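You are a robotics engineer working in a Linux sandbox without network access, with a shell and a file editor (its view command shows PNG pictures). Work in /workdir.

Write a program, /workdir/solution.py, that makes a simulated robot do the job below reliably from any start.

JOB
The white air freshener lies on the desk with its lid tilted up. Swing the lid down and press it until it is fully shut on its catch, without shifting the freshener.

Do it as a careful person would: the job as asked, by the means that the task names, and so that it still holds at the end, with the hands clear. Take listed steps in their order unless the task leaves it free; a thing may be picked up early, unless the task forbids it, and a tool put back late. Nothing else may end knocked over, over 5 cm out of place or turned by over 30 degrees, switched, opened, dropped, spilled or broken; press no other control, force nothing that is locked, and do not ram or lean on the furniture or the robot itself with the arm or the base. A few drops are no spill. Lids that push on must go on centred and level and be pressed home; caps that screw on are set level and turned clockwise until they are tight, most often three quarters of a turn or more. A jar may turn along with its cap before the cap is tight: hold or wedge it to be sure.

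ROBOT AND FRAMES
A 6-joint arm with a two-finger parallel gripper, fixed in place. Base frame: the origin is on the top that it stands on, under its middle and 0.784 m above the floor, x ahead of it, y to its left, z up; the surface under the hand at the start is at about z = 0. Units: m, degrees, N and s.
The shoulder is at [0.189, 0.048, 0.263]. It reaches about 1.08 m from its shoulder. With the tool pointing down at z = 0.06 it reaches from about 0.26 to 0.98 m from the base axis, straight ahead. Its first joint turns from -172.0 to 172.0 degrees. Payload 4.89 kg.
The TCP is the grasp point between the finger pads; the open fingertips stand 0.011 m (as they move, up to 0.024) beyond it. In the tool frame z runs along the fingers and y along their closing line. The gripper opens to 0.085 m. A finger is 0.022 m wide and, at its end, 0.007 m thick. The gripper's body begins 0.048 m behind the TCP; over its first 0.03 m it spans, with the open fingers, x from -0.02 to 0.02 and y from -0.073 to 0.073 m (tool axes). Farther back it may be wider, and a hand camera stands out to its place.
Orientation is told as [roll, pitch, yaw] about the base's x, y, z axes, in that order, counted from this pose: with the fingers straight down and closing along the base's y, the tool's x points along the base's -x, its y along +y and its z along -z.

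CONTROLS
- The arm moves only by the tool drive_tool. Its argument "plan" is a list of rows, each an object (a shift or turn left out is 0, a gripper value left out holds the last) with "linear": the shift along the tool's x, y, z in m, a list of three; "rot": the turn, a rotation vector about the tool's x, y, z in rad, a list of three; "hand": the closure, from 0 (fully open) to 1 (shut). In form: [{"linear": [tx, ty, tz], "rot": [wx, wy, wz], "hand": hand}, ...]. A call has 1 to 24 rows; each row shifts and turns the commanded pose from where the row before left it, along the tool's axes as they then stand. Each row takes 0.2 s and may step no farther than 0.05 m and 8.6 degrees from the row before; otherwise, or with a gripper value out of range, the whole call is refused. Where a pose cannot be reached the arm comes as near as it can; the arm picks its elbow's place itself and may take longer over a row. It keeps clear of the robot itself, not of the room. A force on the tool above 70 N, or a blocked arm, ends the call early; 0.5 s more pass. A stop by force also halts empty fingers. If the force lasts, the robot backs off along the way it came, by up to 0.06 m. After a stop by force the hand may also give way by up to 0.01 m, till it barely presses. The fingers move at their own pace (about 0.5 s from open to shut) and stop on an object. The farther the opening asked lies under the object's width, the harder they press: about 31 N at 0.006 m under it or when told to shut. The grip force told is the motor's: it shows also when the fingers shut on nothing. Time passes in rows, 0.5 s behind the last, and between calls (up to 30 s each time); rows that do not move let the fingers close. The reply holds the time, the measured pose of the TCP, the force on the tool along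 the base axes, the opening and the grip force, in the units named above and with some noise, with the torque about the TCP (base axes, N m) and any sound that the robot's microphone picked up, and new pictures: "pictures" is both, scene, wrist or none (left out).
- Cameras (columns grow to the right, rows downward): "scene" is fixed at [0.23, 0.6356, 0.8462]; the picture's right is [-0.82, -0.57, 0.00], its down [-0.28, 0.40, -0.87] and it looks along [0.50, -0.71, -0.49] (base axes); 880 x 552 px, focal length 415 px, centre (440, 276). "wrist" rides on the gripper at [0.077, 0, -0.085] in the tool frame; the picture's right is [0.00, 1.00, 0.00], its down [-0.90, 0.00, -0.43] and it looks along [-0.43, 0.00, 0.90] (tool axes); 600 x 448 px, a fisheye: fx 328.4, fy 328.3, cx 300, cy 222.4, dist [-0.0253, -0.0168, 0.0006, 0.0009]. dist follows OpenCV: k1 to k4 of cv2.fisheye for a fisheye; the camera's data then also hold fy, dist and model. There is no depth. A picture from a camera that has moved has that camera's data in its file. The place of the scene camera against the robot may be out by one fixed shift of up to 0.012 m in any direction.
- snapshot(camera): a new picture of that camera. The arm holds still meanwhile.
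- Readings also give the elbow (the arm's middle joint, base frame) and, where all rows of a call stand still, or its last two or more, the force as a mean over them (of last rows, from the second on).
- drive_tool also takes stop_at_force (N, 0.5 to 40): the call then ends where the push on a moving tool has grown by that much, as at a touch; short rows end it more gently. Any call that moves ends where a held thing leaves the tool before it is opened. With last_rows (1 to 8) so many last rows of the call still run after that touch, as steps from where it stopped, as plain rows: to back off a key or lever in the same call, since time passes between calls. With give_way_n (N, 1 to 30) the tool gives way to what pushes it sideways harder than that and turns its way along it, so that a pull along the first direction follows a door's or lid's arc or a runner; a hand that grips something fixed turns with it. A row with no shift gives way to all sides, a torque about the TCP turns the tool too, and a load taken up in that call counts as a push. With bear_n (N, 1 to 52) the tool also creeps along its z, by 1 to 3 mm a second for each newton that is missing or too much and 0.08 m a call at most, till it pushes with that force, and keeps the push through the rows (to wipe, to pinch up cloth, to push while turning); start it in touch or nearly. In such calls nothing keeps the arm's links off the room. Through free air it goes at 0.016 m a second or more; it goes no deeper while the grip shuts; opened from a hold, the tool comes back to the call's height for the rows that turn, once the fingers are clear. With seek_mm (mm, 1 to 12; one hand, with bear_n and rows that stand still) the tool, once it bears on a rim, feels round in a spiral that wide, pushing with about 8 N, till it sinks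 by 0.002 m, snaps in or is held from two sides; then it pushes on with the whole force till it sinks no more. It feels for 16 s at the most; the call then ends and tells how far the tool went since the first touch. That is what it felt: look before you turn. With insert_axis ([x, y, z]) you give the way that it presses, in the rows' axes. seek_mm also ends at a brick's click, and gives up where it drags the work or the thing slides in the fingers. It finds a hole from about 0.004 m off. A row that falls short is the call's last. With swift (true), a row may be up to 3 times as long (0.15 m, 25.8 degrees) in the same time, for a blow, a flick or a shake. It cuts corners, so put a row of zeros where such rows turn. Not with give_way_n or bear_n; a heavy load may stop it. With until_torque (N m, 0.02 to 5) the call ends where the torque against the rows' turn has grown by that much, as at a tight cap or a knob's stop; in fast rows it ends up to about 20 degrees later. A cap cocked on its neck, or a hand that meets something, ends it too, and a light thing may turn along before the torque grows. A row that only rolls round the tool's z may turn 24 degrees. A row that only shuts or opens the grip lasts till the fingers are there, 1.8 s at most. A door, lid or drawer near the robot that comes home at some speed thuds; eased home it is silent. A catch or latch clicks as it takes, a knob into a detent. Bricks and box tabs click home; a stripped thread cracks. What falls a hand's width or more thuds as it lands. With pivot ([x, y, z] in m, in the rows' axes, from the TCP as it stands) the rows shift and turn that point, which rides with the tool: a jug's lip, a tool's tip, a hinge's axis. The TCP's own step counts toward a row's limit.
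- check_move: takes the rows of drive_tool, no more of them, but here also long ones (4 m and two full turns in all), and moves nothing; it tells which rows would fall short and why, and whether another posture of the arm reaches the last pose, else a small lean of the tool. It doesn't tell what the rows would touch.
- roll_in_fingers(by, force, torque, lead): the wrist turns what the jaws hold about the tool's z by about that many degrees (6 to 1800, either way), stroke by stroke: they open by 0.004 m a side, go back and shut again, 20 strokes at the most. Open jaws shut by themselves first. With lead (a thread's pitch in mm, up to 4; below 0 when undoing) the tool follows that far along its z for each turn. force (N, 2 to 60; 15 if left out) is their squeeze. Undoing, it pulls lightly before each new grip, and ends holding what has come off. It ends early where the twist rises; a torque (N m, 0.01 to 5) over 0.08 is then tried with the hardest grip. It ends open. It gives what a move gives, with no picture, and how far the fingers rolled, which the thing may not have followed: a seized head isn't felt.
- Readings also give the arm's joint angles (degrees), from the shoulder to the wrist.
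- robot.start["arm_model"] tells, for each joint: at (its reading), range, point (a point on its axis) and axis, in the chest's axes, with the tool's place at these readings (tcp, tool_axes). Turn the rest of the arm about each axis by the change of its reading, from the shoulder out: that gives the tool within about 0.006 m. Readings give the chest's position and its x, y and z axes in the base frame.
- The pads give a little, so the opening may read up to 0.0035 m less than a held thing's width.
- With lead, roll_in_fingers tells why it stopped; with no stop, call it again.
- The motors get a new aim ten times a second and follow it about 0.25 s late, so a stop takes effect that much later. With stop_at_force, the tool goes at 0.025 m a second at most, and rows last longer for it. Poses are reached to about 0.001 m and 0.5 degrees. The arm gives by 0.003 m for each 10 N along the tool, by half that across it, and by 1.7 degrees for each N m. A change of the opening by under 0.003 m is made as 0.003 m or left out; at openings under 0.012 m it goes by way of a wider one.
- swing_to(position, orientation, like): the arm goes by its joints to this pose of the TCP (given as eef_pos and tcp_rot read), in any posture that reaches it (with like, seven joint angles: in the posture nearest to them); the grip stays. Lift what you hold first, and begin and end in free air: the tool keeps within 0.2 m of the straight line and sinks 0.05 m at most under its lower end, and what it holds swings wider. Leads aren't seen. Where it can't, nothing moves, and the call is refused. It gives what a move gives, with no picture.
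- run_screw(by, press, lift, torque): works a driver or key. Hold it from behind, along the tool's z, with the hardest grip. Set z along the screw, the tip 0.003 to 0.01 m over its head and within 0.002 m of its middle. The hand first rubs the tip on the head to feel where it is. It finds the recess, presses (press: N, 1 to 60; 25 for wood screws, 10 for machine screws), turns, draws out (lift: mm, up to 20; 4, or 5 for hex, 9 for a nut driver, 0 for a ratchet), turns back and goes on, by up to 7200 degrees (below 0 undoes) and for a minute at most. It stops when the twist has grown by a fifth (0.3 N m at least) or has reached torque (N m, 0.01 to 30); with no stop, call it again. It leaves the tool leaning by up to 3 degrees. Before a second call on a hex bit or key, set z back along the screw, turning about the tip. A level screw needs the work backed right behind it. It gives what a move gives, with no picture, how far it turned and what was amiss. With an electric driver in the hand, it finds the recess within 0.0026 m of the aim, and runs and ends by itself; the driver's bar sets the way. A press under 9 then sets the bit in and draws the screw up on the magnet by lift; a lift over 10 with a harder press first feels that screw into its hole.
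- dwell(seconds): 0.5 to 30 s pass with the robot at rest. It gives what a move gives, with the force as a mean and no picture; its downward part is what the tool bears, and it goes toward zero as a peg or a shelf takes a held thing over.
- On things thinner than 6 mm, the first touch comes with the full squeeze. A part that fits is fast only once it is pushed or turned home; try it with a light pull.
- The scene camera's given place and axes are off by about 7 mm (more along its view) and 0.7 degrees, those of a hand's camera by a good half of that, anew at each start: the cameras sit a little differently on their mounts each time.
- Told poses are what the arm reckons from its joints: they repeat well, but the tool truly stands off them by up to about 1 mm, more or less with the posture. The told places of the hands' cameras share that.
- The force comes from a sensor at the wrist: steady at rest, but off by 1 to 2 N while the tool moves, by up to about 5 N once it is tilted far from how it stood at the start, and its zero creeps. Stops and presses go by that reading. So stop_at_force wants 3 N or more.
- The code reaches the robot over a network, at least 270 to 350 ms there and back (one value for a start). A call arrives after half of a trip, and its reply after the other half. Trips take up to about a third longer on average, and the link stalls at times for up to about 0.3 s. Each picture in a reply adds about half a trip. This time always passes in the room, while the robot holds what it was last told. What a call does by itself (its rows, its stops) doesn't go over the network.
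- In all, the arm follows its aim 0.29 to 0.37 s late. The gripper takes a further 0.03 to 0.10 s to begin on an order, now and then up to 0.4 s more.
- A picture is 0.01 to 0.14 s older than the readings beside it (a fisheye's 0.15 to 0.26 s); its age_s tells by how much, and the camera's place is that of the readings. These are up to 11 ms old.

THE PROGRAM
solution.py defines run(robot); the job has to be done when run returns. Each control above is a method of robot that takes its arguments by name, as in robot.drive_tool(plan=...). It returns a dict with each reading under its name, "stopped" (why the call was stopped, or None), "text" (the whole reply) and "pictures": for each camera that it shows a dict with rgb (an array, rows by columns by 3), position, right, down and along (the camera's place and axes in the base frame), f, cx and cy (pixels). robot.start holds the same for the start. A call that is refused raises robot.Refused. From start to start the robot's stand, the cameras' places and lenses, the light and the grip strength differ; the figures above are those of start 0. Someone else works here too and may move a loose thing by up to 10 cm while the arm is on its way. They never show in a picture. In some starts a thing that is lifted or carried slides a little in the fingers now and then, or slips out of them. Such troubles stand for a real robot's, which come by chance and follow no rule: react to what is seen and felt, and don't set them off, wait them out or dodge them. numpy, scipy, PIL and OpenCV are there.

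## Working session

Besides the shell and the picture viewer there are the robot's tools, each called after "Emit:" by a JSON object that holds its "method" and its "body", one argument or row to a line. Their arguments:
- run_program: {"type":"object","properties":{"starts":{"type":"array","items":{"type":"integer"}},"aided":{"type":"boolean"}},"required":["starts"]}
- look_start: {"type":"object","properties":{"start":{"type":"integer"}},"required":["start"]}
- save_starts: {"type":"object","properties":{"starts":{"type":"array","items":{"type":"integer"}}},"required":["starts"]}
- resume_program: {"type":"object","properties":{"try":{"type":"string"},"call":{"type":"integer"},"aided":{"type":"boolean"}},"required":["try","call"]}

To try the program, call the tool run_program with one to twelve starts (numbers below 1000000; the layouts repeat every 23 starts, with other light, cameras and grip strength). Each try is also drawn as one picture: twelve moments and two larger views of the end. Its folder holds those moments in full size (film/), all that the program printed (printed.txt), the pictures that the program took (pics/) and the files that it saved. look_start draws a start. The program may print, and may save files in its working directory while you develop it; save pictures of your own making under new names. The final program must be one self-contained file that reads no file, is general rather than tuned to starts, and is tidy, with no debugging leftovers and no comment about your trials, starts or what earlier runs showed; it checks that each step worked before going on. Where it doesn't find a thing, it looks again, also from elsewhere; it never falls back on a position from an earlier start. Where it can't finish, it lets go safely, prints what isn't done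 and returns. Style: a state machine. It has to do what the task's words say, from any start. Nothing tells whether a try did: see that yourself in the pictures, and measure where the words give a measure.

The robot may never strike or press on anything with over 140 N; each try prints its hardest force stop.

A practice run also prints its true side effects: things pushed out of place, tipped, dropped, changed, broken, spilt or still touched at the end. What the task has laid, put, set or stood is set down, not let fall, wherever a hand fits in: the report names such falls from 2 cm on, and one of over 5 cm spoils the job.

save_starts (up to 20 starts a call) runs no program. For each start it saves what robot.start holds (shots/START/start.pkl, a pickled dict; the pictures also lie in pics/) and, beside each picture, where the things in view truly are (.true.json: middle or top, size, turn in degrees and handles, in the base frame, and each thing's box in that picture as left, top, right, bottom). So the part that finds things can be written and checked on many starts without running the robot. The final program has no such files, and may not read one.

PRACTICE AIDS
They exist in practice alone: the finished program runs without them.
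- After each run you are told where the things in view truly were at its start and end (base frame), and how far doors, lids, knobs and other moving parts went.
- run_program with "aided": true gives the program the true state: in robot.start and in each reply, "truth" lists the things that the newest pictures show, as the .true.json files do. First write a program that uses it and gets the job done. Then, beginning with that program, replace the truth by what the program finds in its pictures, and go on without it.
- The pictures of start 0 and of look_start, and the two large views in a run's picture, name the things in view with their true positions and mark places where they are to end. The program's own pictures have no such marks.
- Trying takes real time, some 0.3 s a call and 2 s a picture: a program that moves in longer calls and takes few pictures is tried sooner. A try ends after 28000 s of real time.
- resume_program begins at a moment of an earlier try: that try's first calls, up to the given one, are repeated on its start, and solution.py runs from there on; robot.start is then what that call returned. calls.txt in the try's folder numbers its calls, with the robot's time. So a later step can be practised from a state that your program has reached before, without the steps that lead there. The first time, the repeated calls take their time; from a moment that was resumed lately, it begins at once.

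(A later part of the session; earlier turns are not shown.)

```bash
cd /workdir; python3 -c "
import pickle,json
for s in range(40):
    d=pickle.load(open(f'shots/{s}/start.pkl','rb'))
    out=[]
    for c in ['scene','wrist']:
        t=json.load(open(f'shots/{s}/pics/000_{c}.true.json'))
        t=t if isinstance(t,list) else t.get('things',t)
        for o in t:
            if 'fresh' in str(o): out.append((c,o))
    print(s,d['eef_pos'],d['tcp_rot'],d['pictures']['scene']['position'])
    for o in out: print('    ',o)
"
```

```text
0 [0.3619, -0.4324, 0.4447] [0.1, 0.0, -0.1] [0.23   0.6356 0.8462]
     ('scene', {'name': 'air freshener lid', 'centre': [0.508, 0.006, 0.163], 'handles': [[0.502, 0.007, 0.256]], 'moves': 'turns', 'axis': [-0.51, -0.86, -0.02], 'pivot': [0.501, 0.012, 0.068], 'now': 92.0, 'shut_open': [0.0, 92.0], 'box': [482, 353, 522, 435]})
     ('wrist', {'name': 'air freshener lid', 'centre': [0.508, 0.006, 0.163], 'handles': [[0.502, 0.007, 0.256]], 'moves': 'turns', 'axis': [-0.51, -0.86, -0.02], 'pivot': [0.501, 0.012, 0.068], 'now': 92.0, 'shut_open': [0.0, 92.0], 'box': [506, 214, 594, 310]})
1 [0.3777, -0.4448, 0.4494] [0.0, 0.0, 0.0] [ 0.0598 -0.491   0.681 ]
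     ('scene', {'name': 'air freshener lid', 'centre': [0.437, -0.065, 0.163], 'handles': [[0.431, -0.064, 0.256]], 'moves': 'turns', 'axis': [-0.51, -0.86, -0.02], 'pivot': [0.43, -0.059, 0.068], 'now': 92.0, 'shut_open': [0.0, 92.0], 'box': [408, 189, 435, 285]})
     ('wrist', {'name': 'air freshener lid', 'centre': [0.437, -0.065, 0.163], 'handles': [[0.431, -0.064, 0.256]], 'moves': 'turns', 'axis': [-0.51, -0.86, -0.02], 'pivot': [0.43, -0.059, 0.068], 'now': 92.0, 'shut_open': [0.0, 92.0], 'box': [495, 171, 588, 258]})
2 [0.3797, 0.08, 0.4316] [0.0, -0.1, 0.0] [ 0.0599 -0.4921  0.8404]
     ('scene', {'name': 'air freshener lid', 'centre': [0.473, -0.03, 0.163], 'handles': [[0.466, -0.028, 0.256]], 'moves': 'turns', 'axis': [-0.51, -0.86, -0.02], 'pivot': [0.465, -0.023, 0.068], 'now': 92.0, 'shut_open': [0.0, 92.0], 'box': [387, 215, 413, 290]})
     ('wrist', {'name': 'air freshener lid', 'centre': [0.473, -0.03, 0.163], 'handles': [[0.466, -0.028, 0.256]], 'moves': 'turns', 'axis': [-0.51, -0.86, -0.02], 'pivot': [0.465, -0.023, 0.068], 'now': 92.0, 'shut_open': [0.0, 92.0], 'box': [149, 188, 249, 302]})
3 [0.4568, -0.3245, 0.4837] [0.0, -0.2, -0.1] [0.2334 0.4874 0.6878]
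     ('scene', {'name': 'air freshener lid', 'centre': [0.508, 0.006, 0.163], 'handles': [[0.502, 0.007, 0.256]], 'moves': 'turns', 'axis': [-0.51, -0.86, -0.02], 'pivot': [0.501, 0.012, 0.068], 'now': 92.0, 'shut_open': [0.0, 92.0], 'box': [503, 367, 562, 472]})
     ('wrist', {'name': 'air freshener lid', 'centre': [0.508, 0.006, 0.163], 'handles': [[0.502, 0.007, 0.256]], 'moves': 'turns', 'axis': [-0.51, -0.86, -0.02], 'pivot': [0.501, 0.012, 0.068], 'now': 92.0, 'shut_open': [0.0, 92.0], 'box': [467, 155, 560, 234]})
4 [0.5735, -0.2031, 0.4476] [0.0, 0.0, 0.0] [0.0608 0.4919 0.8411]
     ('scene', {'name': 'air freshener lid', 'centre': [0.437, -0.065, 0.163], 'handles': [[0.431, -0.064, 0.256]], 'moves': 'turns', 'axis': [-0.51, -0.86, -0.02], 'pivot': [0.43, -0.059, 0.068], 'now': 92.0, 'shut_open': [0.0, 92.0], 'box': [500, 228, 546, 292]})
     ('scene', {'name': 'air freshener lid catch', 'centre': [0.597, -0.158, 0.044], 'handles': [[0.604, -0.162, 0.044]], 'moves': 'slides', 'axis': [-0.86, 0.51, 0.0], 'now': -0.0, 'shut_open': [0.0, 0.004]})
     ('scene', {'name': 'air freshener', 'centre': [0.51, -0.105, 0.034], 'size': [0.083, 0.068, 0.212], 'yaw': -121.0, 'tilt': 90, 'foot_top_z': [-0.001, 0.069], 'box': [488, 244, 532, 309]})
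     ('wrist', {'name': 'air freshener lid', 'centre': [0.437, -0.065, 0.163], 'handles': [[0.431, -0.064, 0.256]], 'moves': 'turns', 'axis': [-0.51, -0.86, -0.02], 'pivot': [0.43, -0.059, 0.068], 'now': 92.0, 'shut_open': [0.0, 92.0], 'box': [362, 2, 484, 86]})
     ('wrist', {'name': 'air freshener lid catch', 'centre': [0.597, -0.158, 0.044], 'handles': [[0.604, -0.162, 0.044]], 'moves': 'slides', 'axis': [-0.86, 0.51, 0.0], 'now': -0.0, 'shut_open': [0.0, 0.004], 'box': [323, 137, 337, 152]})
     ('wrist', {'name': 'air freshener', 'centre': [0.51, -0.105, 0.034], 'size': [0.083, 0.068, 0.212], 'yaw': -121.0, 'tilt': 90, 'foot_top_z': [-0.001, 0.069], 'box': [308, 18, 426, 161]})
5 [0.3576, 0.1527, 0.4251] [0.1, -0.1, 0.0] [0.0639 0.6427 0.6836]
     ('scene', {'name': 'air freshener lid', 'centre': [0.473, -0.03, 0.163], 'handles': [[0.466, -0.028, 0.256]], 'moves': 'turns', 'axis': [-0.51, -0.86, -0.02], 'pivot': [0.465, -0.023, 0.068], 'now': 92.0, 'shut_open': [0.0, 92.0], 'box': [598, 220, 667, 306]})
     ('wrist', {'name': 'air freshener lid', 'centre': [0.473, -0.03, 0.163], 'handles': [[0.466, -0.028, 0.256]], 'moves': 'turns', 'axis': [-0.51, -0.86, -0.02], 'pivot': [0.465, -0.023, 0.068], 'now': 92.0, 'shut_open': [0.0, 92.0], 'box': [90, 198, 201, 297]})
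6 [0.4658, -0.0768, 0.395] [0.0, 0.0, 0.0] [0.2354 0.6401 0.8478]
     ('scene', {'name': 'air freshener lid', 'centre': [0.508, 0.006, 0.163], 'handles': [[0.502, 0.007, 0.256]], 'moves': 'turns', 'axis': [-0.51, -0.86, -0.02], 'pivot': [0.501, 0.012, 0.068], 'now': 92.0, 'shut_open': [0.0, 92.0], 'box': [583, 423, 641, 500]})
     ('scene', {'name': 'air freshener', 'centre': [0.58, -0.035, 0.034], 'size': [0.083, 0.068, 0.212], 'yaw': -121.0, 'tilt': 90, 'foot_top_z': [-0.001, 0.069], 'box': [564, 434, 624, 523]})
     ('wrist', {'name': 'air freshener lid', 'centre': [0.508, 0.006, 0.163], 'handles': [[0.502, 0.007, 0.256]], 'moves': 'turns', 'axis': [-0.51, -0.86, -0.02], 'pivot': [0.501, 0.012, 0.068], 'now': 92.0, 'shut_open': [0.0, 92.0], 'box': [327, 156, 429, 279]})
     ('wrist', {'name': 'air freshener', 'centre': [0.58, -0.035, 0.034], 'size': [0.083, 0.068, 0.212], 'yaw': -121.0, 'tilt': 90, 'foot_top_z': [-0.001, 0.069], 'box': [274, 135, 390, 276]})
7 [0.5997, -0.2346, 0.4109] [-0.1, 0.0, 0.0] [ 0.0611 -0.4879  0.6844]
     ('scene', {'name': 'air freshener lid', 'centre': [0.437, -0.065, 0.163], 'handles': [[0.431, -0.064, 0.256]], 'moves': 'turns', 'axis': [-0.51, -0.86, -0.02], 'pivot': [0.43, -0.059, 0.068], 'now': 92.0, 'shut_open': [0.0, 92.0], 'box': [428, 267, 451, 364]})
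     ('scene', {'name': 'air freshener lid catch', 'centre': [0.597, -0.158, 0.044], 'handles': [[0.604, -0.162, 0.044]], 'moves': 'slides', 'axis': [-0.86, 0.51, 0.0], 'now': -0.0, 'shut_open': [0.0, 0.004]})
     ('scene', {'name': 'air freshener', 'centre': [0.51, -0.105, 0.034], 'size': [0.083, 0.068, 0.212], 'yaw': -121.0, 'tilt': 90, 'foot_top_z': [-0.001, 0.069], 'box': [423, 335, 522, 382]})
     ('wrist', {'name': 'air freshener lid', 'centre': [0.437, -0.065, 0.163], 'handles': [[0.431, -0.064, 0.256]], 'moves': 'turns', 'axis': [-0.51, -0.86, -0.02], 'pivot': [0.43, -0.059, 0.068], 'now': 92.0, 'shut_open': [0.0, 92.0], 'box': [383, -47, 549, 83]})
     ('wrist', {'name': 'air freshener lid catch', 'centre': [0.597, -0.158, 0.044], 'handles': [[0.604, -0.162, 0.044]], 'moves': 'slides', 'axis': [-0.86, 0.51, 0.0], 'now': -0.0, 'shut_open': [0.0, 0.004], 'box': [348, 121, 364, 138]})
     ('wrist', {'name': 'air freshener', 'centre': [0.51, -0.105, 0.034], 'size': [0.083, 0.068, 0.212], 'yaw': -121.0, 'tilt': 90, 'foot_top_z': [-0.001, 0.069], 'box': [326, -8, 464, 151]})
8 [0.4873, -0.2006, 0.4415] [0.0, -0.1, 0.0] [0.2218 0.4836 0.6845]
     ('scene', {'name': 'air freshener lid', 'centre': [0.473, -0.03, 0.163], 'handles': [[0.466, -0.028, 0.256]], 'moves': 'turns', 'axis': [-0.51, -0.86, -0.02], 'pivot': [0.465, -0.023, 0.068], 'now': 92.0, 'shut_open': [0.0, 92.0], 'box': [288, 283, 346, 395]})
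     ('scene', {'name': 'air freshener lid catch', 'centre': [0.633, -0.123, 0.044], 'handles': [[0.639, -0.127, 0.044]], 'moves': 'slides', 'axis': [-0.86, 0.51, 0.0], 'now': -0.0, 'shut_open': [0.0, 0.004], 'box': [270, 349, 277, 356]})
     ('scene', {'name': 'air freshener', 'centre': [0.545, -0.07, 0.034], 'size': [0.083, 0.068, 0.212], 'yaw': -121.0, 'tilt': 90, 'foot_top_z': [-0.001, 0.069], 'box': [256, 341, 358, 422]})
     ('wrist', {'name': 'air freshener lid', 'centre': [0.473, -0.03, 0.163], 'handles': [[0.466, -0.028, 0.256]], 'moves': 'turns', 'axis': [-0.51, -0.86, -0.02], 'pivot': [0.465, -0.023, 0.068], 'now': 92.0, 'shut_open': [0.0, 92.0], 'box': [386, 110, 498, 196]})
     ('wrist', {'name': 'air freshener lid catch', 'centre': [0.633, -0.123, 0.044], 'handles': [[0.639, -0.127, 0.044]], 'moves': 'slides', 'axis': [-0.86, 0.51, 0.0], 'now': -0.0, 'shut_open': [0.0, 0.004]})
     ('wrist', {'name': 'air freshener', 'centre': [0.545, -0.07, 0.034], 'size': [0.083, 0.068, 0.212], 'yaw': -121.0, 'tilt': 90, 'foot_top_z': [-0.001, 0.069], 'box': [325, 94, 438, 228]})
9 [0.4233, -0.301, 0.4067] [0.0, 0.0, 0.0] [0.226  0.6318 0.6898]
     ('scene', {'name': 'air freshener lid', 'centre': [0.508, 0.006, 0.163], 'handles': [[0.502, 0.007, 0.256]], 'moves': 'turns', 'axis': [-0.51, -0.86, -0.02], 'pivot': [0.501, 0.012, 0.068], 'now': 92.0, 'shut_open': [0.0, 92.0], 'box': [390, 350, 423, 439]})
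     ('wrist', {'name': 'air freshener lid', 'centre': [0.508, 0.006, 0.163], 'handles': [[0.502, 0.007, 0.256]], 'moves': 'turns', 'axis': [-0.51, -0.86, -0.02], 'pivot': [0.501, 0.012, 0.068], 'now': 92.0, 'shut_open': [0.0, 92.0], 'box': [466, 188, 572, 299]})
10 [0.3667, -0.4271, 0.4621] [0.0, 0.0, 0.0] [ 0.0613 -0.4876  0.6849]
     ('scene', {'name': 'air freshener lid', 'centre': [0.437, -0.065, 0.163], 'handles': [[0.431, -0.064, 0.256]], 'moves': 'turns', 'axis': [-0.51, -0.86, -0.02], 'pivot': [0.43, -0.059, 0.068], 'now': 92.0, 'shut_open': [0.0, 92.0], 'box': [436, 274, 460, 383]})
     ('wrist', {'name': 'air freshener lid', 'centre': [0.437, -0.065, 0.163], 'handles': [[0.431, -0.064, 0.256]], 'moves': 'turns', 'axis': [-0.51, -0.86, -0.02], 'pivot': [0.43, -0.059, 0.068], 'now': 92.0, 'shut_open': [0.0, 92.0], 'box': [480, 170, 572, 256]})
11 [0.4002, 0.2542, 0.4235] [0.0, 0.0, 0.0] [ 0.0541 -0.4835  0.6852]
     ('scene', {'name': 'air freshener lid', 'centre': [0.473, -0.03, 0.163], 'handles': [[0.466, -0.028, 0.256]], 'moves': 'turns', 'axis': [-0.51, -0.86, -0.02], 'pivot': [0.465, -0.023, 0.068], 'now': 92.0, 'shut_open': [0.0, 92.0], 'box': [583, 302, 625, 411]})
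     ('wrist', {'name': 'air freshener lid', 'centre': [0.473, -0.03, 0.163], 'handles': [[0.466, -0.028, 0.256]], 'moves': 'turns', 'axis': [-0.51, -0.86, -0.02], 'pivot': [0.465, -0.023, 0.068], 'now': 92.0, 'shut_open': [0.0, 92.0], 'box': [31, 174, 145, 280]})
12 [0.315, -0.3638, 0.3917] [0.0, 0.0, 0.0] [ 0.0574 -0.4857  0.6841]
     ('scene', {'name': 'air freshener lid', 'centre': [0.473, -0.03, 0.163], 'handles': [[0.466, -0.028, 0.256]], 'moves': 'turns', 'axis': [-0.51, -0.86, -0.02], 'pivot': [0.465, -0.023, 0.068], 'now': 92.0, 'shut_open': [0.0, 92.0], 'box': [496, 257, 522, 346]})
     ('wrist', {'name': 'air freshener lid', 'centre': [0.473, -0.03, 0.163], 'handles': [[0.466, -0.028, 0.256]], 'moves': 'turns', 'axis': [-0.51, -0.86, -0.02], 'pivot': [0.465, -0.023, 0.068], 'now': 92.0, 'shut_open': [0.0, 92.0], 'box': [469, 234, 578, 358]})
13 [0.4318, 0.1141, 0.428] [0.0, -0.1, 0.0] [0.0627 0.4941 0.8416]
     ('scene', {'name': 'air freshener lid', 'centre': [0.473, -0.03, 0.163], 'handles': [[0.466, -0.028, 0.256]], 'moves': 'turns', 'axis': [-0.51, -0.86, -0.02], 'pivot': [0.465, -0.023, 0.068], 'now': 92.0, 'shut_open': [0.0, 92.0], 'box': [528, 258, 579, 319]})
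     ('wrist', {'name': 'air freshener lid', 'centre': [0.473, -0.03, 0.163], 'handles': [[0.466, -0.028, 0.256]], 'moves': 'turns', 'axis': [-0.51, -0.86, -0.02], 'pivot': [0.465, -0.023, 0.068], 'now': 92.0, 'shut_open': [0.0, 92.0], 'box': [110, 150, 222, 251]})
14 [0.4058, -0.4347, 0.43] [0.0, 0.0, 0.0] [0.2335 0.493  0.843 ]
     ('scene', {'name': 'air freshener lid', 'centre': [0.473, -0.03, 0.163], 'handles': [[0.466, -0.028, 0.256]], 'moves': 'turns', 'axis': [-0.51, -0.86, -0.02], 'pivot': [0.465, -0.023, 0.068], 'now': 92.0, 'shut_open': [0.0, 92.0], 'box': [572, 330, 635, 394]})
     ('wrist', {'name': 'air freshener lid', 'centre': [0.473, -0.03, 0.163], 'handles': [[0.466, -0.028, 0.256]], 'moves': 'turns', 'axis': [-0.51, -0.86, -0.02], 'pivot': [0.465, -0.023, 0.068], 'now': 92.0, 'shut_open': [0.0, 92.0], 'box': [513, 175, 605, 268]})
15 [0.4928, 0.0097, 0.4283] [0.0, -0.1, 0.0] [ 0.0535 -0.6312  0.6896]
     ('scene', {'name': 'air freshener lid', 'centre': [0.473, -0.03, 0.163], 'handles': [[0.466, -0.028, 0.256]], 'moves': 'turns', 'axis': [-0.51, -0.86, -0.02], 'pivot': [0.465, -0.023, 0.068], 'now': 92.0, 'shut_open': [0.0, 92.0], 'box': [586, 370, 615, 484]})
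     ('scene', {'name': 'air freshener', 'centre': [0.545, -0.07, 0.034], 'size': [0.083, 0.068, 0.212], 'yaw': -121.0, 'tilt': 90, 'foot_top_z': [-0.001, 0.069], 'box': [577, 456, 705, 531]})
     ('scene', {'name': 'air freshener lid catch', 'centre': [0.633, -0.123, 0.044], 'handles': [[0.639, -0.127, 0.044]], 'moves': 'slides', 'axis': [-0.86, 0.51, 0.0], 'now': -0.0, 'shut_open': [0.0, 0.004], 'box': [691, 494, 705, 505]})
     ('wrist', {'name': 'air freshener lid', 'centre': [0.473, -0.03, 0.163], 'handles': [[0.466, -0.028, 0.256]], 'moves': 'turns', 'axis': [-0.51, -0.86, -0.02], 'pivot': [0.465, -0.023, 0.068], 'now': 92.0, 'shut_open': [0.0, 92.0], 'box': [192, 104, 293, 190]})
     ('wrist', {'name': 'air freshener', 'centre': [0.545, -0.07, 0.034], 'size': [0.083, 0.068, 0.212], 'yaw': -121.0, 'tilt': 90, 'foot_top_z': [-0.001, 0.069], 'box': [198, 89, 303, 230]})
     ('wrist', {'name': 'air freshener lid catch', 'centre': [0.633, -0.123, 0.044], 'handles': [[0.639, -0.127, 0.044]], 'moves': 'slides', 'axis': [-0.86, 0.51, 0.0], 'now': -0.0, 'shut_open': [0.0, 0.004]})
16 [0.4743, -0.0028, 0.4214] [0.0, 0.0, 0.0] [0.0694 0.6472 0.6911]
     ('scene', {'name': 'air freshener lid', 'centre': [0.473, -0.03, 0.163], 'handles': [[0.466, -0.028, 0.256]], 'moves': 'turns', 'axis': [-0.51, -0.86, -0.02], 'pivot': [0.465, -0.023, 0.068], 'now': 92.0, 'shut_open': [0.0, 92.0], 'box': [692, 409, 766, 503]})
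     ('scene', {'name': 'air freshener', 'centre': [0.545, -0.07, 0.034], 'size': [0.083, 0.068, 0.212], 'yaw': -121.0, 'tilt': 90, 'foot_top_z': [-0.001, 0.069], 'box': [668, 436, 744, 532]})
     ('wrist', {'name': 'air freshener lid', 'centre': [0.473, -0.03, 0.163], 'handles': [[0.466, -0.028, 0.256]], 'moves': 'turns', 'axis': [-0.51, -0.86, -0.02], 'pivot': [0.465, -0.023, 0.068], 'now': 92.0, 'shut_open': [0.0, 92.0], 'box': [211, 120, 304, 218]})
     ('wrist', {'name': 'air freshener', 'centre': [0.545, -0.07, 0.034], 'size': [0.083, 0.068, 0.212], 'yaw': -121.0, 'tilt': 90, 'foot_top_z': [-0.001, 0.069], 'box': [206, 104, 313, 243]})
17 [0.5866, -0.1369, 0.4294] [-0.1, 0.1, -0.1] [0.0612 0.4893 0.8432]
     ('scene', {'name': 'air freshener lid', 'centre': [0.473, -0.03, 0.163], 'handles': [[0.466, -0.028, 0.256]], 'moves': 'turns', 'axis': [-0.51, -0.86, -0.02], 'pivot': [0.465, -0.023, 0.068], 'now': 92.0, 'shut_open': [0.0, 92.0], 'box': [460, 283, 496, 346]})
     ('scene', {'name': 'air freshener lid catch', 'centre': [0.633, -0.123, 0.044], 'handles': [[0.639, -0.127, 0.044]], 'moves': 'slides', 'axis': [-0.86, 0.51, 0.0], 'now': -0.0, 'shut_open': [0.0, 0.004]})
     ('scene', {'name': 'air freshener', 'centre': [0.545, -0.07, 0.034], 'size': [0.083, 0.068, 0.212], 'yaw': -121.0, 'tilt': 90, 'foot_top_z': [-0.001, 0.069], 'box': [448, 300, 492, 365]})
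< truncated lines 76-95 >
... ('scene', {'name': 'air freshener', 'centre': [0.545, -0.07, 0.034], 'size': [0.083, 0.068, 0.212], 'yaw': -121.0, 'tilt': 90, 'foot_top_z': [-0.001, 0.069], 'box': [251, 262, 320, 313]})
     ('wrist', {'name': 'air freshener lid', 'centre': [0.473, -0.03, 0.163], 'handles': [[0.466, -0.028, 0.256]], 'moves': 'turns', 'axis': [-0.51, -0.86, -0.02], 'pivot': [0.465, -0.023, 0.068], 'now': 92.0, 'shut_open': [0.0, 92.0], 'box': [299, 20, 392, 89]})
     ('wrist', {'name': 'air freshener lid catch', 'centre': [0.633, -0.123, 0.044], 'handles': [[0.639, -0.127, 0.044]], 'moves': 'slides', 'axis': [-0.86, 0.51, 0.0], 'now': -0.0, 'shut_open': [0.0, 0.004], 'box': [260, 155, 274, 170]})
     ('wrist', {'name': 'air freshener', 'centre': [0.545, -0.07, 0.034], 'size': [0.083, 0.068, 0.212], 'yaw': -121.0, 'tilt': 90, 'foot_top_z': [-0.001, 0.069], 'box': [245, 44, 359, 176]})
22 [0.4012, 0.2532, 0.4419] [0.0, -0.1, -0.1] [ 0.063  -0.4856  0.6905]
     ('scene', {'name': 'air freshener lid', 'centre': [0.473, -0.03, 0.163], 'handles': [[0.466, -0.028, 0.256]], 'moves': 'turns', 'axis': [-0.51, -0.86, -0.02], 'pivot': [0.465, -0.023, 0.068], 'now': 92.0, 'shut_open': [0.0, 92.0], 'box': [431, 380, 453, 482]})
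     ('wrist', {'name': 'air freshener lid', 'centre': [0.473, -0.03, 0.163], 'handles': [[0.466, -0.028, 0.256]], 'moves': 'turns', 'axis': [-0.51, -0.86, -0.02], 'pivot': [0.465, -0.023, 0.068], 'now': 92.0, 'shut_open': [0.0, 92.0], 'box': [32, 172, 143, 272]})
23 [0.4336, -0.3549, 0.4475] [0.0, 0.0, 0.0] [0.2316 0.6364 0.8469]
     ('scene', {'name': 'air freshener lid', 'centre': [0.508, 0.006, 0.163], 'handles': [[0.502, 0.007, 0.256]], 'moves': 'turns', 'axis': [-0.51, -0.86, -0.02], 'pivot': [0.501, 0.012, 0.068], 'now': 92.0, 'shut_open': [0.0, 92.0], 'box': [506, 364, 549, 444]})
     ('wrist', {'name': 'air freshener lid', 'centre': [0.508, 0.006, 0.163], 'handles': [[0.502, 0.007, 0.256]], 'moves': 'turns', 'axis': [-0.51, -0.86, -0.02], 'pivot': [0.501, 0.012, 0.068], 'now': 92.0, 'shut_open': [0.0, 92.0], 'box': [490, 174, 585, 267]})
24 [0.4636, -0.1048, 0.3892] [0.0, 0.0, 0.0] [0.067  0.6433 0.8476]
     ('scene', {'name': 'air freshener lid', 'centre': [0.437, -0.065, 0.163], 'handles': [[0.431, -0.064, 0.256]], 'moves': 'turns', 'axis': [-0.51, -0.86, -0.02], 'pivot': [0.43, -0.059, 0.068], 'now': 92.0, 'shut_open': [0.0, 92.0], 'box': [643, 398, 707, 476]})
     ('scene', {'name': 'air freshener', 'centre': [0.51, -0.105, 0.034], 'size': [0.083, 0.068, 0.212], 'yaw': -121.0, 'tilt': 90, 'foot_top_z': [-0.001, 0.069], 'box': [622, 414, 683, 499]})
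     ('wrist', {'name': 'air freshener lid', 'centre': [0.437, -0.065, 0.163], 'handles': [[0.431, -0.064, 0.256]], 'moves': 'turns', 'axis': [-0.51, -0.86, -0.02], 'pivot': [0.43, -0.059, 0.068], 'now': 92.0, 'shut_open': [0.0, 92.0], 'box': [293, 102, 390, 198]})
     ('wrist', {'name': 'air freshener', 'centre': [0.51, -0.105, 0.034], 'size': [0.083, 0.068, 0.212], 'yaw': -121.0, 'tilt': 90, 'foot_top_z': [-0.001, 0.069], 'box': [242, 88, 365, 235]})
25 [0.4758, -0.0422, 0.4219] [-0.1, -0.1, 0.1] [0.0624 0.6411 0.6831]
     ('scene', {'name': 'air freshener lid', 'centre': [0.473, -0.03, 0.163], 'handles': [[0.466, -0.028, 0.256]], 'moves': 'turns', 'axis': [-0.51, -0.86, -0.02], 'pivot': [0.465, -0.023, 0.068], 'now': 92.0, 'shut_open': [0.0, 92.0], 'box': [540, 196, 592, 271]})
     ('scene', {'name': 'air freshener', 'centre': [0.545, -0.07, 0.034], 'size': [0.083, 0.068, 0.212], 'yaw': -121.0, 'tilt': 90, 'foot_top_z': [-0.001, 0.069], 'box': [523, 232, 573, 293]})
     ('wrist', {'name': 'air freshener lid', 'centre': [0.473, -0.03, 0.163], 'handles': [[0.466, -0.028, 0.256]], 'moves': 'turns', 'axis': [-0.51, -0.86, -0.02], 'pivot': [0.465, -0.023, 0.068], 'now': 92.0, 'shut_open': [0.0, 92.0], 'box': [258, 117, 344, 209]})
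     ('wrist', {'name': 'air freshener', 'centre': [0.545, -0.07, 0.034], 'size': [0.083, 0.068, 0.212], 'yaw': -121.0, 'tilt': 90, 'foot_top_z': [-0.001, 0.069], 'box': [227, 100, 339, 240]})
26 [0.436, 0.1867, 0.4614] [0.0, 0.0, 0.0] [0.211  0.6361 0.8446]
     ('scene', {'name': 'air freshener lid', 'centre': [0.508, 0.005, 0.163], 'handles': [[0.502, 0.007, 0.256]], 'moves': 'turns', 'axis': [-0.51, -0.86, -0.02], 'pivot': [0.501, 0.012, 0.068], 'now': 92.0, 'shut_open': [0.0, 92.0], 'box': [85, 400, 166, 494]})
     ('wrist', {'name': 'air freshener lid', 'centre': [0.508, 0.005, 0.163], 'handles': [[0.502, 0.007, 0.256]], 'moves': 'turns', 'axis': [-0.51, -0.86, -0.02], 'pivot': [0.501, 0.012, 0.068], 'now': 92.0, 'shut_open': [0.0, 92.0], 'box': [101, 165, 204, 261]})
27 [0.4015, -0.2958, 0.4242] [-0.1, -0.1, 0.0] [ 0.0608 -0.4861  0.6862]
     ('scene', {'name': 'air freshener lid', 'centre': [0.437, -0.065, 0.163], 'handles': [[0.431, -0.064, 0.256]], 'moves': 'turns', 'axis': [-0.51, -0.86, -0.02], 'pivot': [0.43, -0.059, 0.068], 'now': 92.0, 'shut_open': [0.0, 92.0], 'box': [460, 323, 486, 437]})
     ('scene', {'name': 'air freshener lid catch', 'centre': [0.597, -0.158, 0.044], 'handles': [[0.604, -0.162, 0.044]], 'moves': 'slides', 'axis': [-0.86, 0.51, 0.0], 'now': -0.0, 'shut_open': [0.0, 0.004], 'box': [555, 415, 567, 424]})
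     ('wrist', {'name': 'air freshener lid', 'centre': [0.437, -0.065, 0.163], 'handles': [[0.431, -0.064, 0.256]], 'moves': 'turns', 'axis': [-0.51, -0.86, -0.02], 'pivot': [0.43, -0.059, 0.068], 'now': 92.0, 'shut_open': [0.0, 92.0], 'box': [427, 150, 536, 247]})
     ('wrist', {'name': 'air freshener lid catch', 'centre': [0.597, -0.158, 0.044], 'handles': [[0.604, -0.162, 0.044]], 'moves': 'slides', 'axis': [-0.86, 0.51, 0.0], 'now': -0.0, 'shut_open': [0.0, 0.004]})
28 [0.362, 0.1404, 0.4381] [0.0, 0.0, 0.0] [ 0.0649 -0.6402  0.6867]
     ('scene', {'name': 'air freshener lid', 'centre': [0.473, -0.03, 0.163], 'handles': [[0.466, -0.028, 0.256]], 'moves': 'turns', 'axis': [-0.51, -0.86, -0.02], 'pivot': [0.465, -0.023, 0.068], 'now': 92.0, 'shut_open': [0.0, 92.0], 'box': [308, 299, 339, 387]})
     ('wrist', {'name': 'air freshener lid', 'centre': [0.473, -0.03, 0.163], 'handles': [[0.466, -0.028, 0.256]], 'moves': 'turns', 'axis': [-0.51, -0.86, -0.02], 'pivot': [0.465, -0.023, 0.068], 'now': 92.0, 'shut_open': [0.0, 92.0], 'box': [108, 195, 211, 290]})
29 [0.5231, -0.1464, 0.3871] [0.0, 0.0, 0.1] [0.2325 0.4864 0.688 ]
     ('scene', {'name': 'air freshener lid', 'centre': [0.508, 0.006, 0.163], 'handles': [[0.502, 0.007, 0.256]], 'moves': 'turns', 'axis': [-0.51, -0.86, -0.02], 'pivot': [0.501, 0.012, 0.068], 'now': 92.0, 'shut_open': [0.0, 92.0], 'box': [483, 371, 535, 472]})
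     ('scene', {'name': 'air freshener lid catch', 'centre': [0.668, -0.087, 0.044], 'handles': [[0.675, -0.091, 0.044]], 'moves': 'slides', 'axis': [-0.86, 0.51, 0.0], 'now': -0.0, 'shut_open': [0.0, 0.004]})
     ('scene', {'name': 'air freshener', 'centre': [0.58, -0.035, 0.034], 'size': [0.083, 0.068, 0.212], 'yaw': -121.0, 'tilt': 90, 'foot_top_z': [-0.001, 0.069], 'box': [457, 404, 530, 503]})
     ('wrist', {'name': 'air freshener lid', 'centre': [0.508, 0.006, 0.163], 'handles': [[0.502, 0.007, 0.256]], 'moves': 'turns', 'axis': [-0.51, -0.86, -0.02], 'pivot': [0.501, 0.012, 0.068], 'now': 92.0, 'shut_open': [0.0, 92.0], 'box': [384, 113, 520, 215]})
     ('wrist', {'name': 'air freshener lid catch', 'centre': [0.668, -0.087, 0.044], 'handles': [[0.675, -0.091, 0.044]], 'moves': 'slides', 'axis': [-0.86, 0.51, 0.0], 'now': -0.0, 'shut_open': [0.0, 0.004], 'box': [334, 224, 348, 240]})
     ('wrist', {'name': 'air freshener', 'centre': [0.58, -0.035, 0.034], 'size': [0.083, 0.068, 0.212], 'yaw': -121.0, 'tilt': 90, 'foot_top_z': [-0.001, 0.069], 'box': [317, 94, 443, 244]})
30 [0.4136, -0.3836, 0.4121] [0.0, 0.0, 0.0] [ 0.0599 -0.4865  0.685 ]
     ('scene', {'name': 'air freshener lid', 'centre': [0.437, -0.065, 0.163], 'handles': [[0.431, -0.064, 0.256]], 'moves': 'turns', 'axis': [-0.51, -0.86, -0.02], 'pivot': [0.43, -0.059, 0.068], 'now': 92.0, 'shut_open': [0.0, 92.0], 'box': [464, 285, 485, 375]})
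     ('wrist', {'name': 'air freshener lid', 'centre': [0.437, -0.065, 0.163], 'handles': [[0.431, -0.064, 0.256]], 'moves': 'turns', 'axis': [-0.51, -0.86, -0.02], 'pivot': [0.43, -0.059, 0.068], 'now': 92.0, 'shut_open': [0.0, 92.0], 'box': [481, 150, 592, 246]})
31 [0.3801, -0.4255, 0.3968] [0.0, 0.0, 0.0] [ 0.0609 -0.4972  0.6794]
     ('scene', {'name': 'air freshener lid', 'centre': [0.473, -0.03, 0.163], 'handles': [[0.466, -0.028, 0.256]], 'moves': 'turns', 'axis': [-0.51, -0.86, -0.02], 'pivot': [0.465, -0.023, 0.068], 'now': 92.0, 'shut_open': [0.0, 92.0], 'box': [212, 128, 285, 234]})
     ('wrist', {'name': 'air freshener lid', 'centre': [0.473, -0.03, 0.163], 'handles': [[0.466, -0.028, 0.256]], 'moves': 'turns', 'axis': [-0.51, -0.86, -0.02], 'pivot': [0.465, -0.023, 0.068], 'now': 92.0, 'shut_open': [0.0, 92.0], 'box': [513, 193, 613, 303]})
32 [0.5287, -0.0708, 0.4854] [0.0, -0.1, 0.0] [0.0651 0.6395 0.688 ]
     ('scene', {'name': 'air freshener lid', 'centre': [0.508, 0.006, 0.163], 'handles': [[0.502, 0.007, 0.256]], 'moves': 'turns', 'axis': [-0.51, -0.86, -0.02], 'pivot': [0.501, 0.012, 0.068], 'now': 92.0, 'shut_open': [0.0, 92.0], 'box': [537, 320, 589, 408]})
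     ('wrist', {'name': 'air freshener lid', 'centre': [0.508, 0.006, 0.163], 'handles': [[0.502, 0.007, 0.256]], 'moves': 'turns', 'axis': [-0.51, -0.86, -0.02], 'pivot': [0.501, 0.012, 0.068], 'now': 92.0, 'shut_open': [0.0, 92.0], 'box': [315, 101, 394, 169]})
33 [0.3693, 0.1188, 0.4059] [0.0, 0.0, 0.0] [ 0.0599 -0.485   0.6869]
     ('scene', {'name': 'air freshener lid', 'centre': [0.437, -0.065, 0.163], 'handles': [[0.431, -0.064, 0.256]], 'moves': 'turns', 'axis': [-0.51, -0.86, -0.02], 'pivot': [0.43, -0.059, 0.068], 'now': 92.0, 'shut_open': [0.0, 92.0], 'box': [483, 336, 512, 453]})
     ('wrist', {'name': 'air freshener lid', 'centre': [0.437, -0.065, 0.163], 'handles': [[0.431, -0.064, 0.256]], 'moves': 'turns', 'axis': [-0.51, -0.86, -0.02], 'pivot': [0.43, -0.059, 0.068], 'now': 92.0, 'shut_open': [0.0, 92.0], 'box': [75, 175, 196, 292]})
34 [0.488, -0.0634, 0.4837] [0.0, 0.0, 0.0] [ 0.0661 -0.4969  0.8445]
     ('scene', {'name': 'air freshener lid', 'centre': [0.473, -0.03, 0.163], 'handles': [[0.466, -0.028, 0.256]], 'moves': 'turns', 'axis': [-0.51, -0.86, -0.02], 'pivot': [0.465, -0.023, 0.068], 'now': 92.0, 'shut_open': [0.0, 92.0], 'box': [234, 361, 285, 443]})
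     ('wrist', {'name': 'air freshener lid', 'centre': [0.473, -0.03, 0.163], 'handles': [[0.466, -0.028, 0.256]], 'moves': 'turns', 'axis': [-0.51, -0.86, -0.02], 'pivot': [0.465, -0.023, 0.068], 'now': 92.0, 'shut_open': [0.0, 92.0], 'box': [287, 108, 358, 178]})
35 [0.436, -0.2101, 0.3971] [-0.1, 0.0, 0.0] [0.06   0.6396 0.8421]
     ('scene', {'name': 'air freshener lid', 'centre': [0.473, -0.03, 0.163], 'handles': [[0.466, -0.028, 0.256]], 'moves': 'turns', 'axis': [-0.51, -0.86, -0.02], 'pivot': [0.465, -0.023, 0.068], 'now': 92.0, 'shut_open': [0.0, 92.0], 'box': [488, 215, 534, 289]})
     ('scene', {'name': 'air freshener', 'centre': [0.545, -0.07, 0.034], 'size': [0.083, 0.068, 0.212], 'yaw': -121.0, 'tilt': 90, 'foot_top_z': [-0.001, 0.069], 'box': [469, 241, 523, 310]})
     ('wrist', {'name': 'air freshener lid', 'centre': [0.473, -0.03, 0.163], 'handles': [[0.466, -0.028, 0.256]], 'moves': 'turns', 'axis': [-0.51, -0.86, -0.02], 'pivot': [0.465, -0.023, 0.068], 'now': 92.0, 'shut_open': [0.0, 92.0], 'box': [399, 151, 518, 267]})
     ('wrist', {'name': 'air freshener', 'centre': [0.545, -0.07, 0.034], 'size': [0.083, 0.068, 0.212], 'yaw': -121.0, 'tilt': 90, 'foot_top_z': [-0.001, 0.069], 'box': [333, 130, 453, 269]})
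36 [0.4332, -0.0359, 0.3959] [0.0, 0.1, 0.1] [ 0.0661 -0.6455  0.6847]
     ('scene', {'name': 'air freshener lid', 'centre': [0.473, -0.03, 0.163], 'handles': [[0.466, -0.028, 0.256]], 'moves': 'turns', 'axis': [-0.51, -0.86, -0.02], 'pivot': [0.465, -0.023, 0.068], 'now': 92.0, 'shut_open': [0.0, 92.0], 'box': [158, 284, 220, 383]})
     ('scene', {'name': 'air freshener', 'centre': [0.545, -0.07, 0.034], 'size': [0.083, 0.068, 0.212], 'yaw': -121.0, 'tilt': 90, 'foot_top_z': [-0.001, 0.069], 'box': [186, 330, 300, 408]})
     ('wrist', {'name': 'air freshener lid', 'centre': [0.473, -0.03, 0.163], 'handles': [[0.466, -0.028, 0.256]], 'moves': 'turns', 'axis': [-0.51, -0.86, -0.02], 'pivot': [0.465, -0.023, 0.068], 'now': 92.0, 'shut_open': [0.0, 92.0], 'box': [255, 148, 342, 266]})
     ('wrist', {'name': 'air freshener', 'centre': [0.545, -0.07, 0.034], 'size': [0.083, 0.068, 0.212], 'yaw': -121.0, 'tilt': 90, 'foot_top_z': [-0.001, 0.069], 'box': [227, 128, 339, 267]})
37 [0.377, 0.093, 0.431] [0.0, 0.0, 0.0] [ 0.0558 -0.4861  0.6827]
     ('scene', {'name': 'air freshener lid', 'centre': [0.473, -0.03, 0.163], 'handles': [[0.466, -0.028, 0.256]], 'moves': 'turns', 'axis': [-0.51, -0.86, -0.02], 'pivot': [0.465, -0.023, 0.068], 'now': 92.0, 'shut_open': [0.0, 92.0], 'box': [528, 225, 561, 319]})
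     ('wrist', {'name': 'air freshener lid', 'centre': [0.473, -0.03, 0.163], 'handles': [[0.466, -0.028, 0.256]], 'moves': 'turns', 'axis': [-0.51, -0.86, -0.02], 'pivot': [0.465, -0.023, 0.068], 'now': 92.0, 'shut_open': [0.0, 92.0], 'box': [139, 186, 243, 301]})
38 [0.4092, -0.2097, 0.4894] [-0.2, 0.1, -0.1] [ 0.0625 -0.4966  0.8407]
     ('scene', {'name': 'air freshener lid', 'centre': [0.473, -0.03, 0.163], 'handles': [[0.466, -0.028, 0.256]], 'moves': 'turns', 'axis': [-0.51, -0.86, -0.02], 'pivot': [0.465, -0.023, 0.068], 'now': 92.0, 'shut_open': [0.0, 92.0], 'box': [256, 241, 310, 321]})
     ('wrist', {'name': 'air freshener lid', 'centre': [0.473, -0.03, 0.163], 'handles': [[0.466, -0.028, 0.256]], 'moves': 'turns', 'axis': [-0.51, -0.86, -0.02], 'pivot': [0.465, -0.023, 0.068], 'now': 92.0, 'shut_open': [0.0, 92.0], 'box': [383, 159, 474, 247]})
39 [0.5024, -0.2801, 0.4198] [0.0, 0.0, 0.0] [0.0605 0.4845 0.6888]
     ('scene', {'name': 'air freshener lid', 'centre': [0.473, -0.03, 0.163], 'handles': [[0.466, -0.028, 0.256]], 'moves': 'turns', 'axis': [-0.51, -0.86, -0.02], 'pivot': [0.465, -0.023, 0.068], 'now': 92.0, 'shut_open': [0.0, 92.0], 'box': [395, 345, 434, 440]})
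     ('scene', {'name': 'air freshener lid catch', 'centre': [0.633, -0.123, 0.044], 'handles': [[0.639, -0.127, 0.044]], 'moves': 'slides', 'axis': [-0.86, 0.51, 0.0], 'now': -0.0, 'shut_open': [0.0, 0.004]})
     ('wrist', {'name': 'air freshener lid', 'centre': [0.473, -0.03, 0.163], 'handles': [[0.466, -0.028, 0.256]], 'moves': 'turns', 'axis': [-0.51, -0.86, -0.02], 'pivot': [0.465, -0.023, 0.068], 'now': 92.0, 'shut_open': [0.0, 92.0], 'box': [445, 110, 570, 196]})
     ('wrist', {'name': 'air freshener lid catch', 'centre': [0.633, -0.123, 0.044], 'handles': [[0.639, -0.127, 0.044]], 'moves': 'slides', 'axis': [-0.86, 0.51, 0.0], 'now': -0.0, 'shut_open': [0.0, 0.004], 'box': [394, 211, 407, 225]})
```

```bash
cd /workdir; cat > mont.py <<'E'
import pickle,cv2,numpy as np,sys
def mont(ims,cols):
    h=max(i.shape[0] for i in ims);w=max(i.shape[1] for i in ims)
    rows=(len(ims)+cols-1)//cols
    M=np.zeros((rows*h,cols*w,3),np.uint8)
    for k,i in enumerate(ims):
        if i.ndim==2:i=np.dstack([i]*3)
        M[k//cols*h:k//cols*h+i.shape[0],k%cols*w:k%cols*w+i.shape[1]]=i
    return M
def load(s): return pickle.load(open(f'/workdir/shots/{s}/start.pkl','rb'))
def save(n,rgb): cv2.imwrite(n,rgb[...,::-1] if rgb.ndim==3 else rgb)
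E
mkdir -p v; python3 -c "
from mont import *
save('v/a.png',mont([load(s)['pictures']['wrist']['rgb'] for s in [4,6,8,15,29,35,36,11,13]],3))
save('v/b.png',mont([load(s)['pictures']['scene']['rgb'] for s in [7,8,15,36]],2))
"
```

```text
(no output)
```

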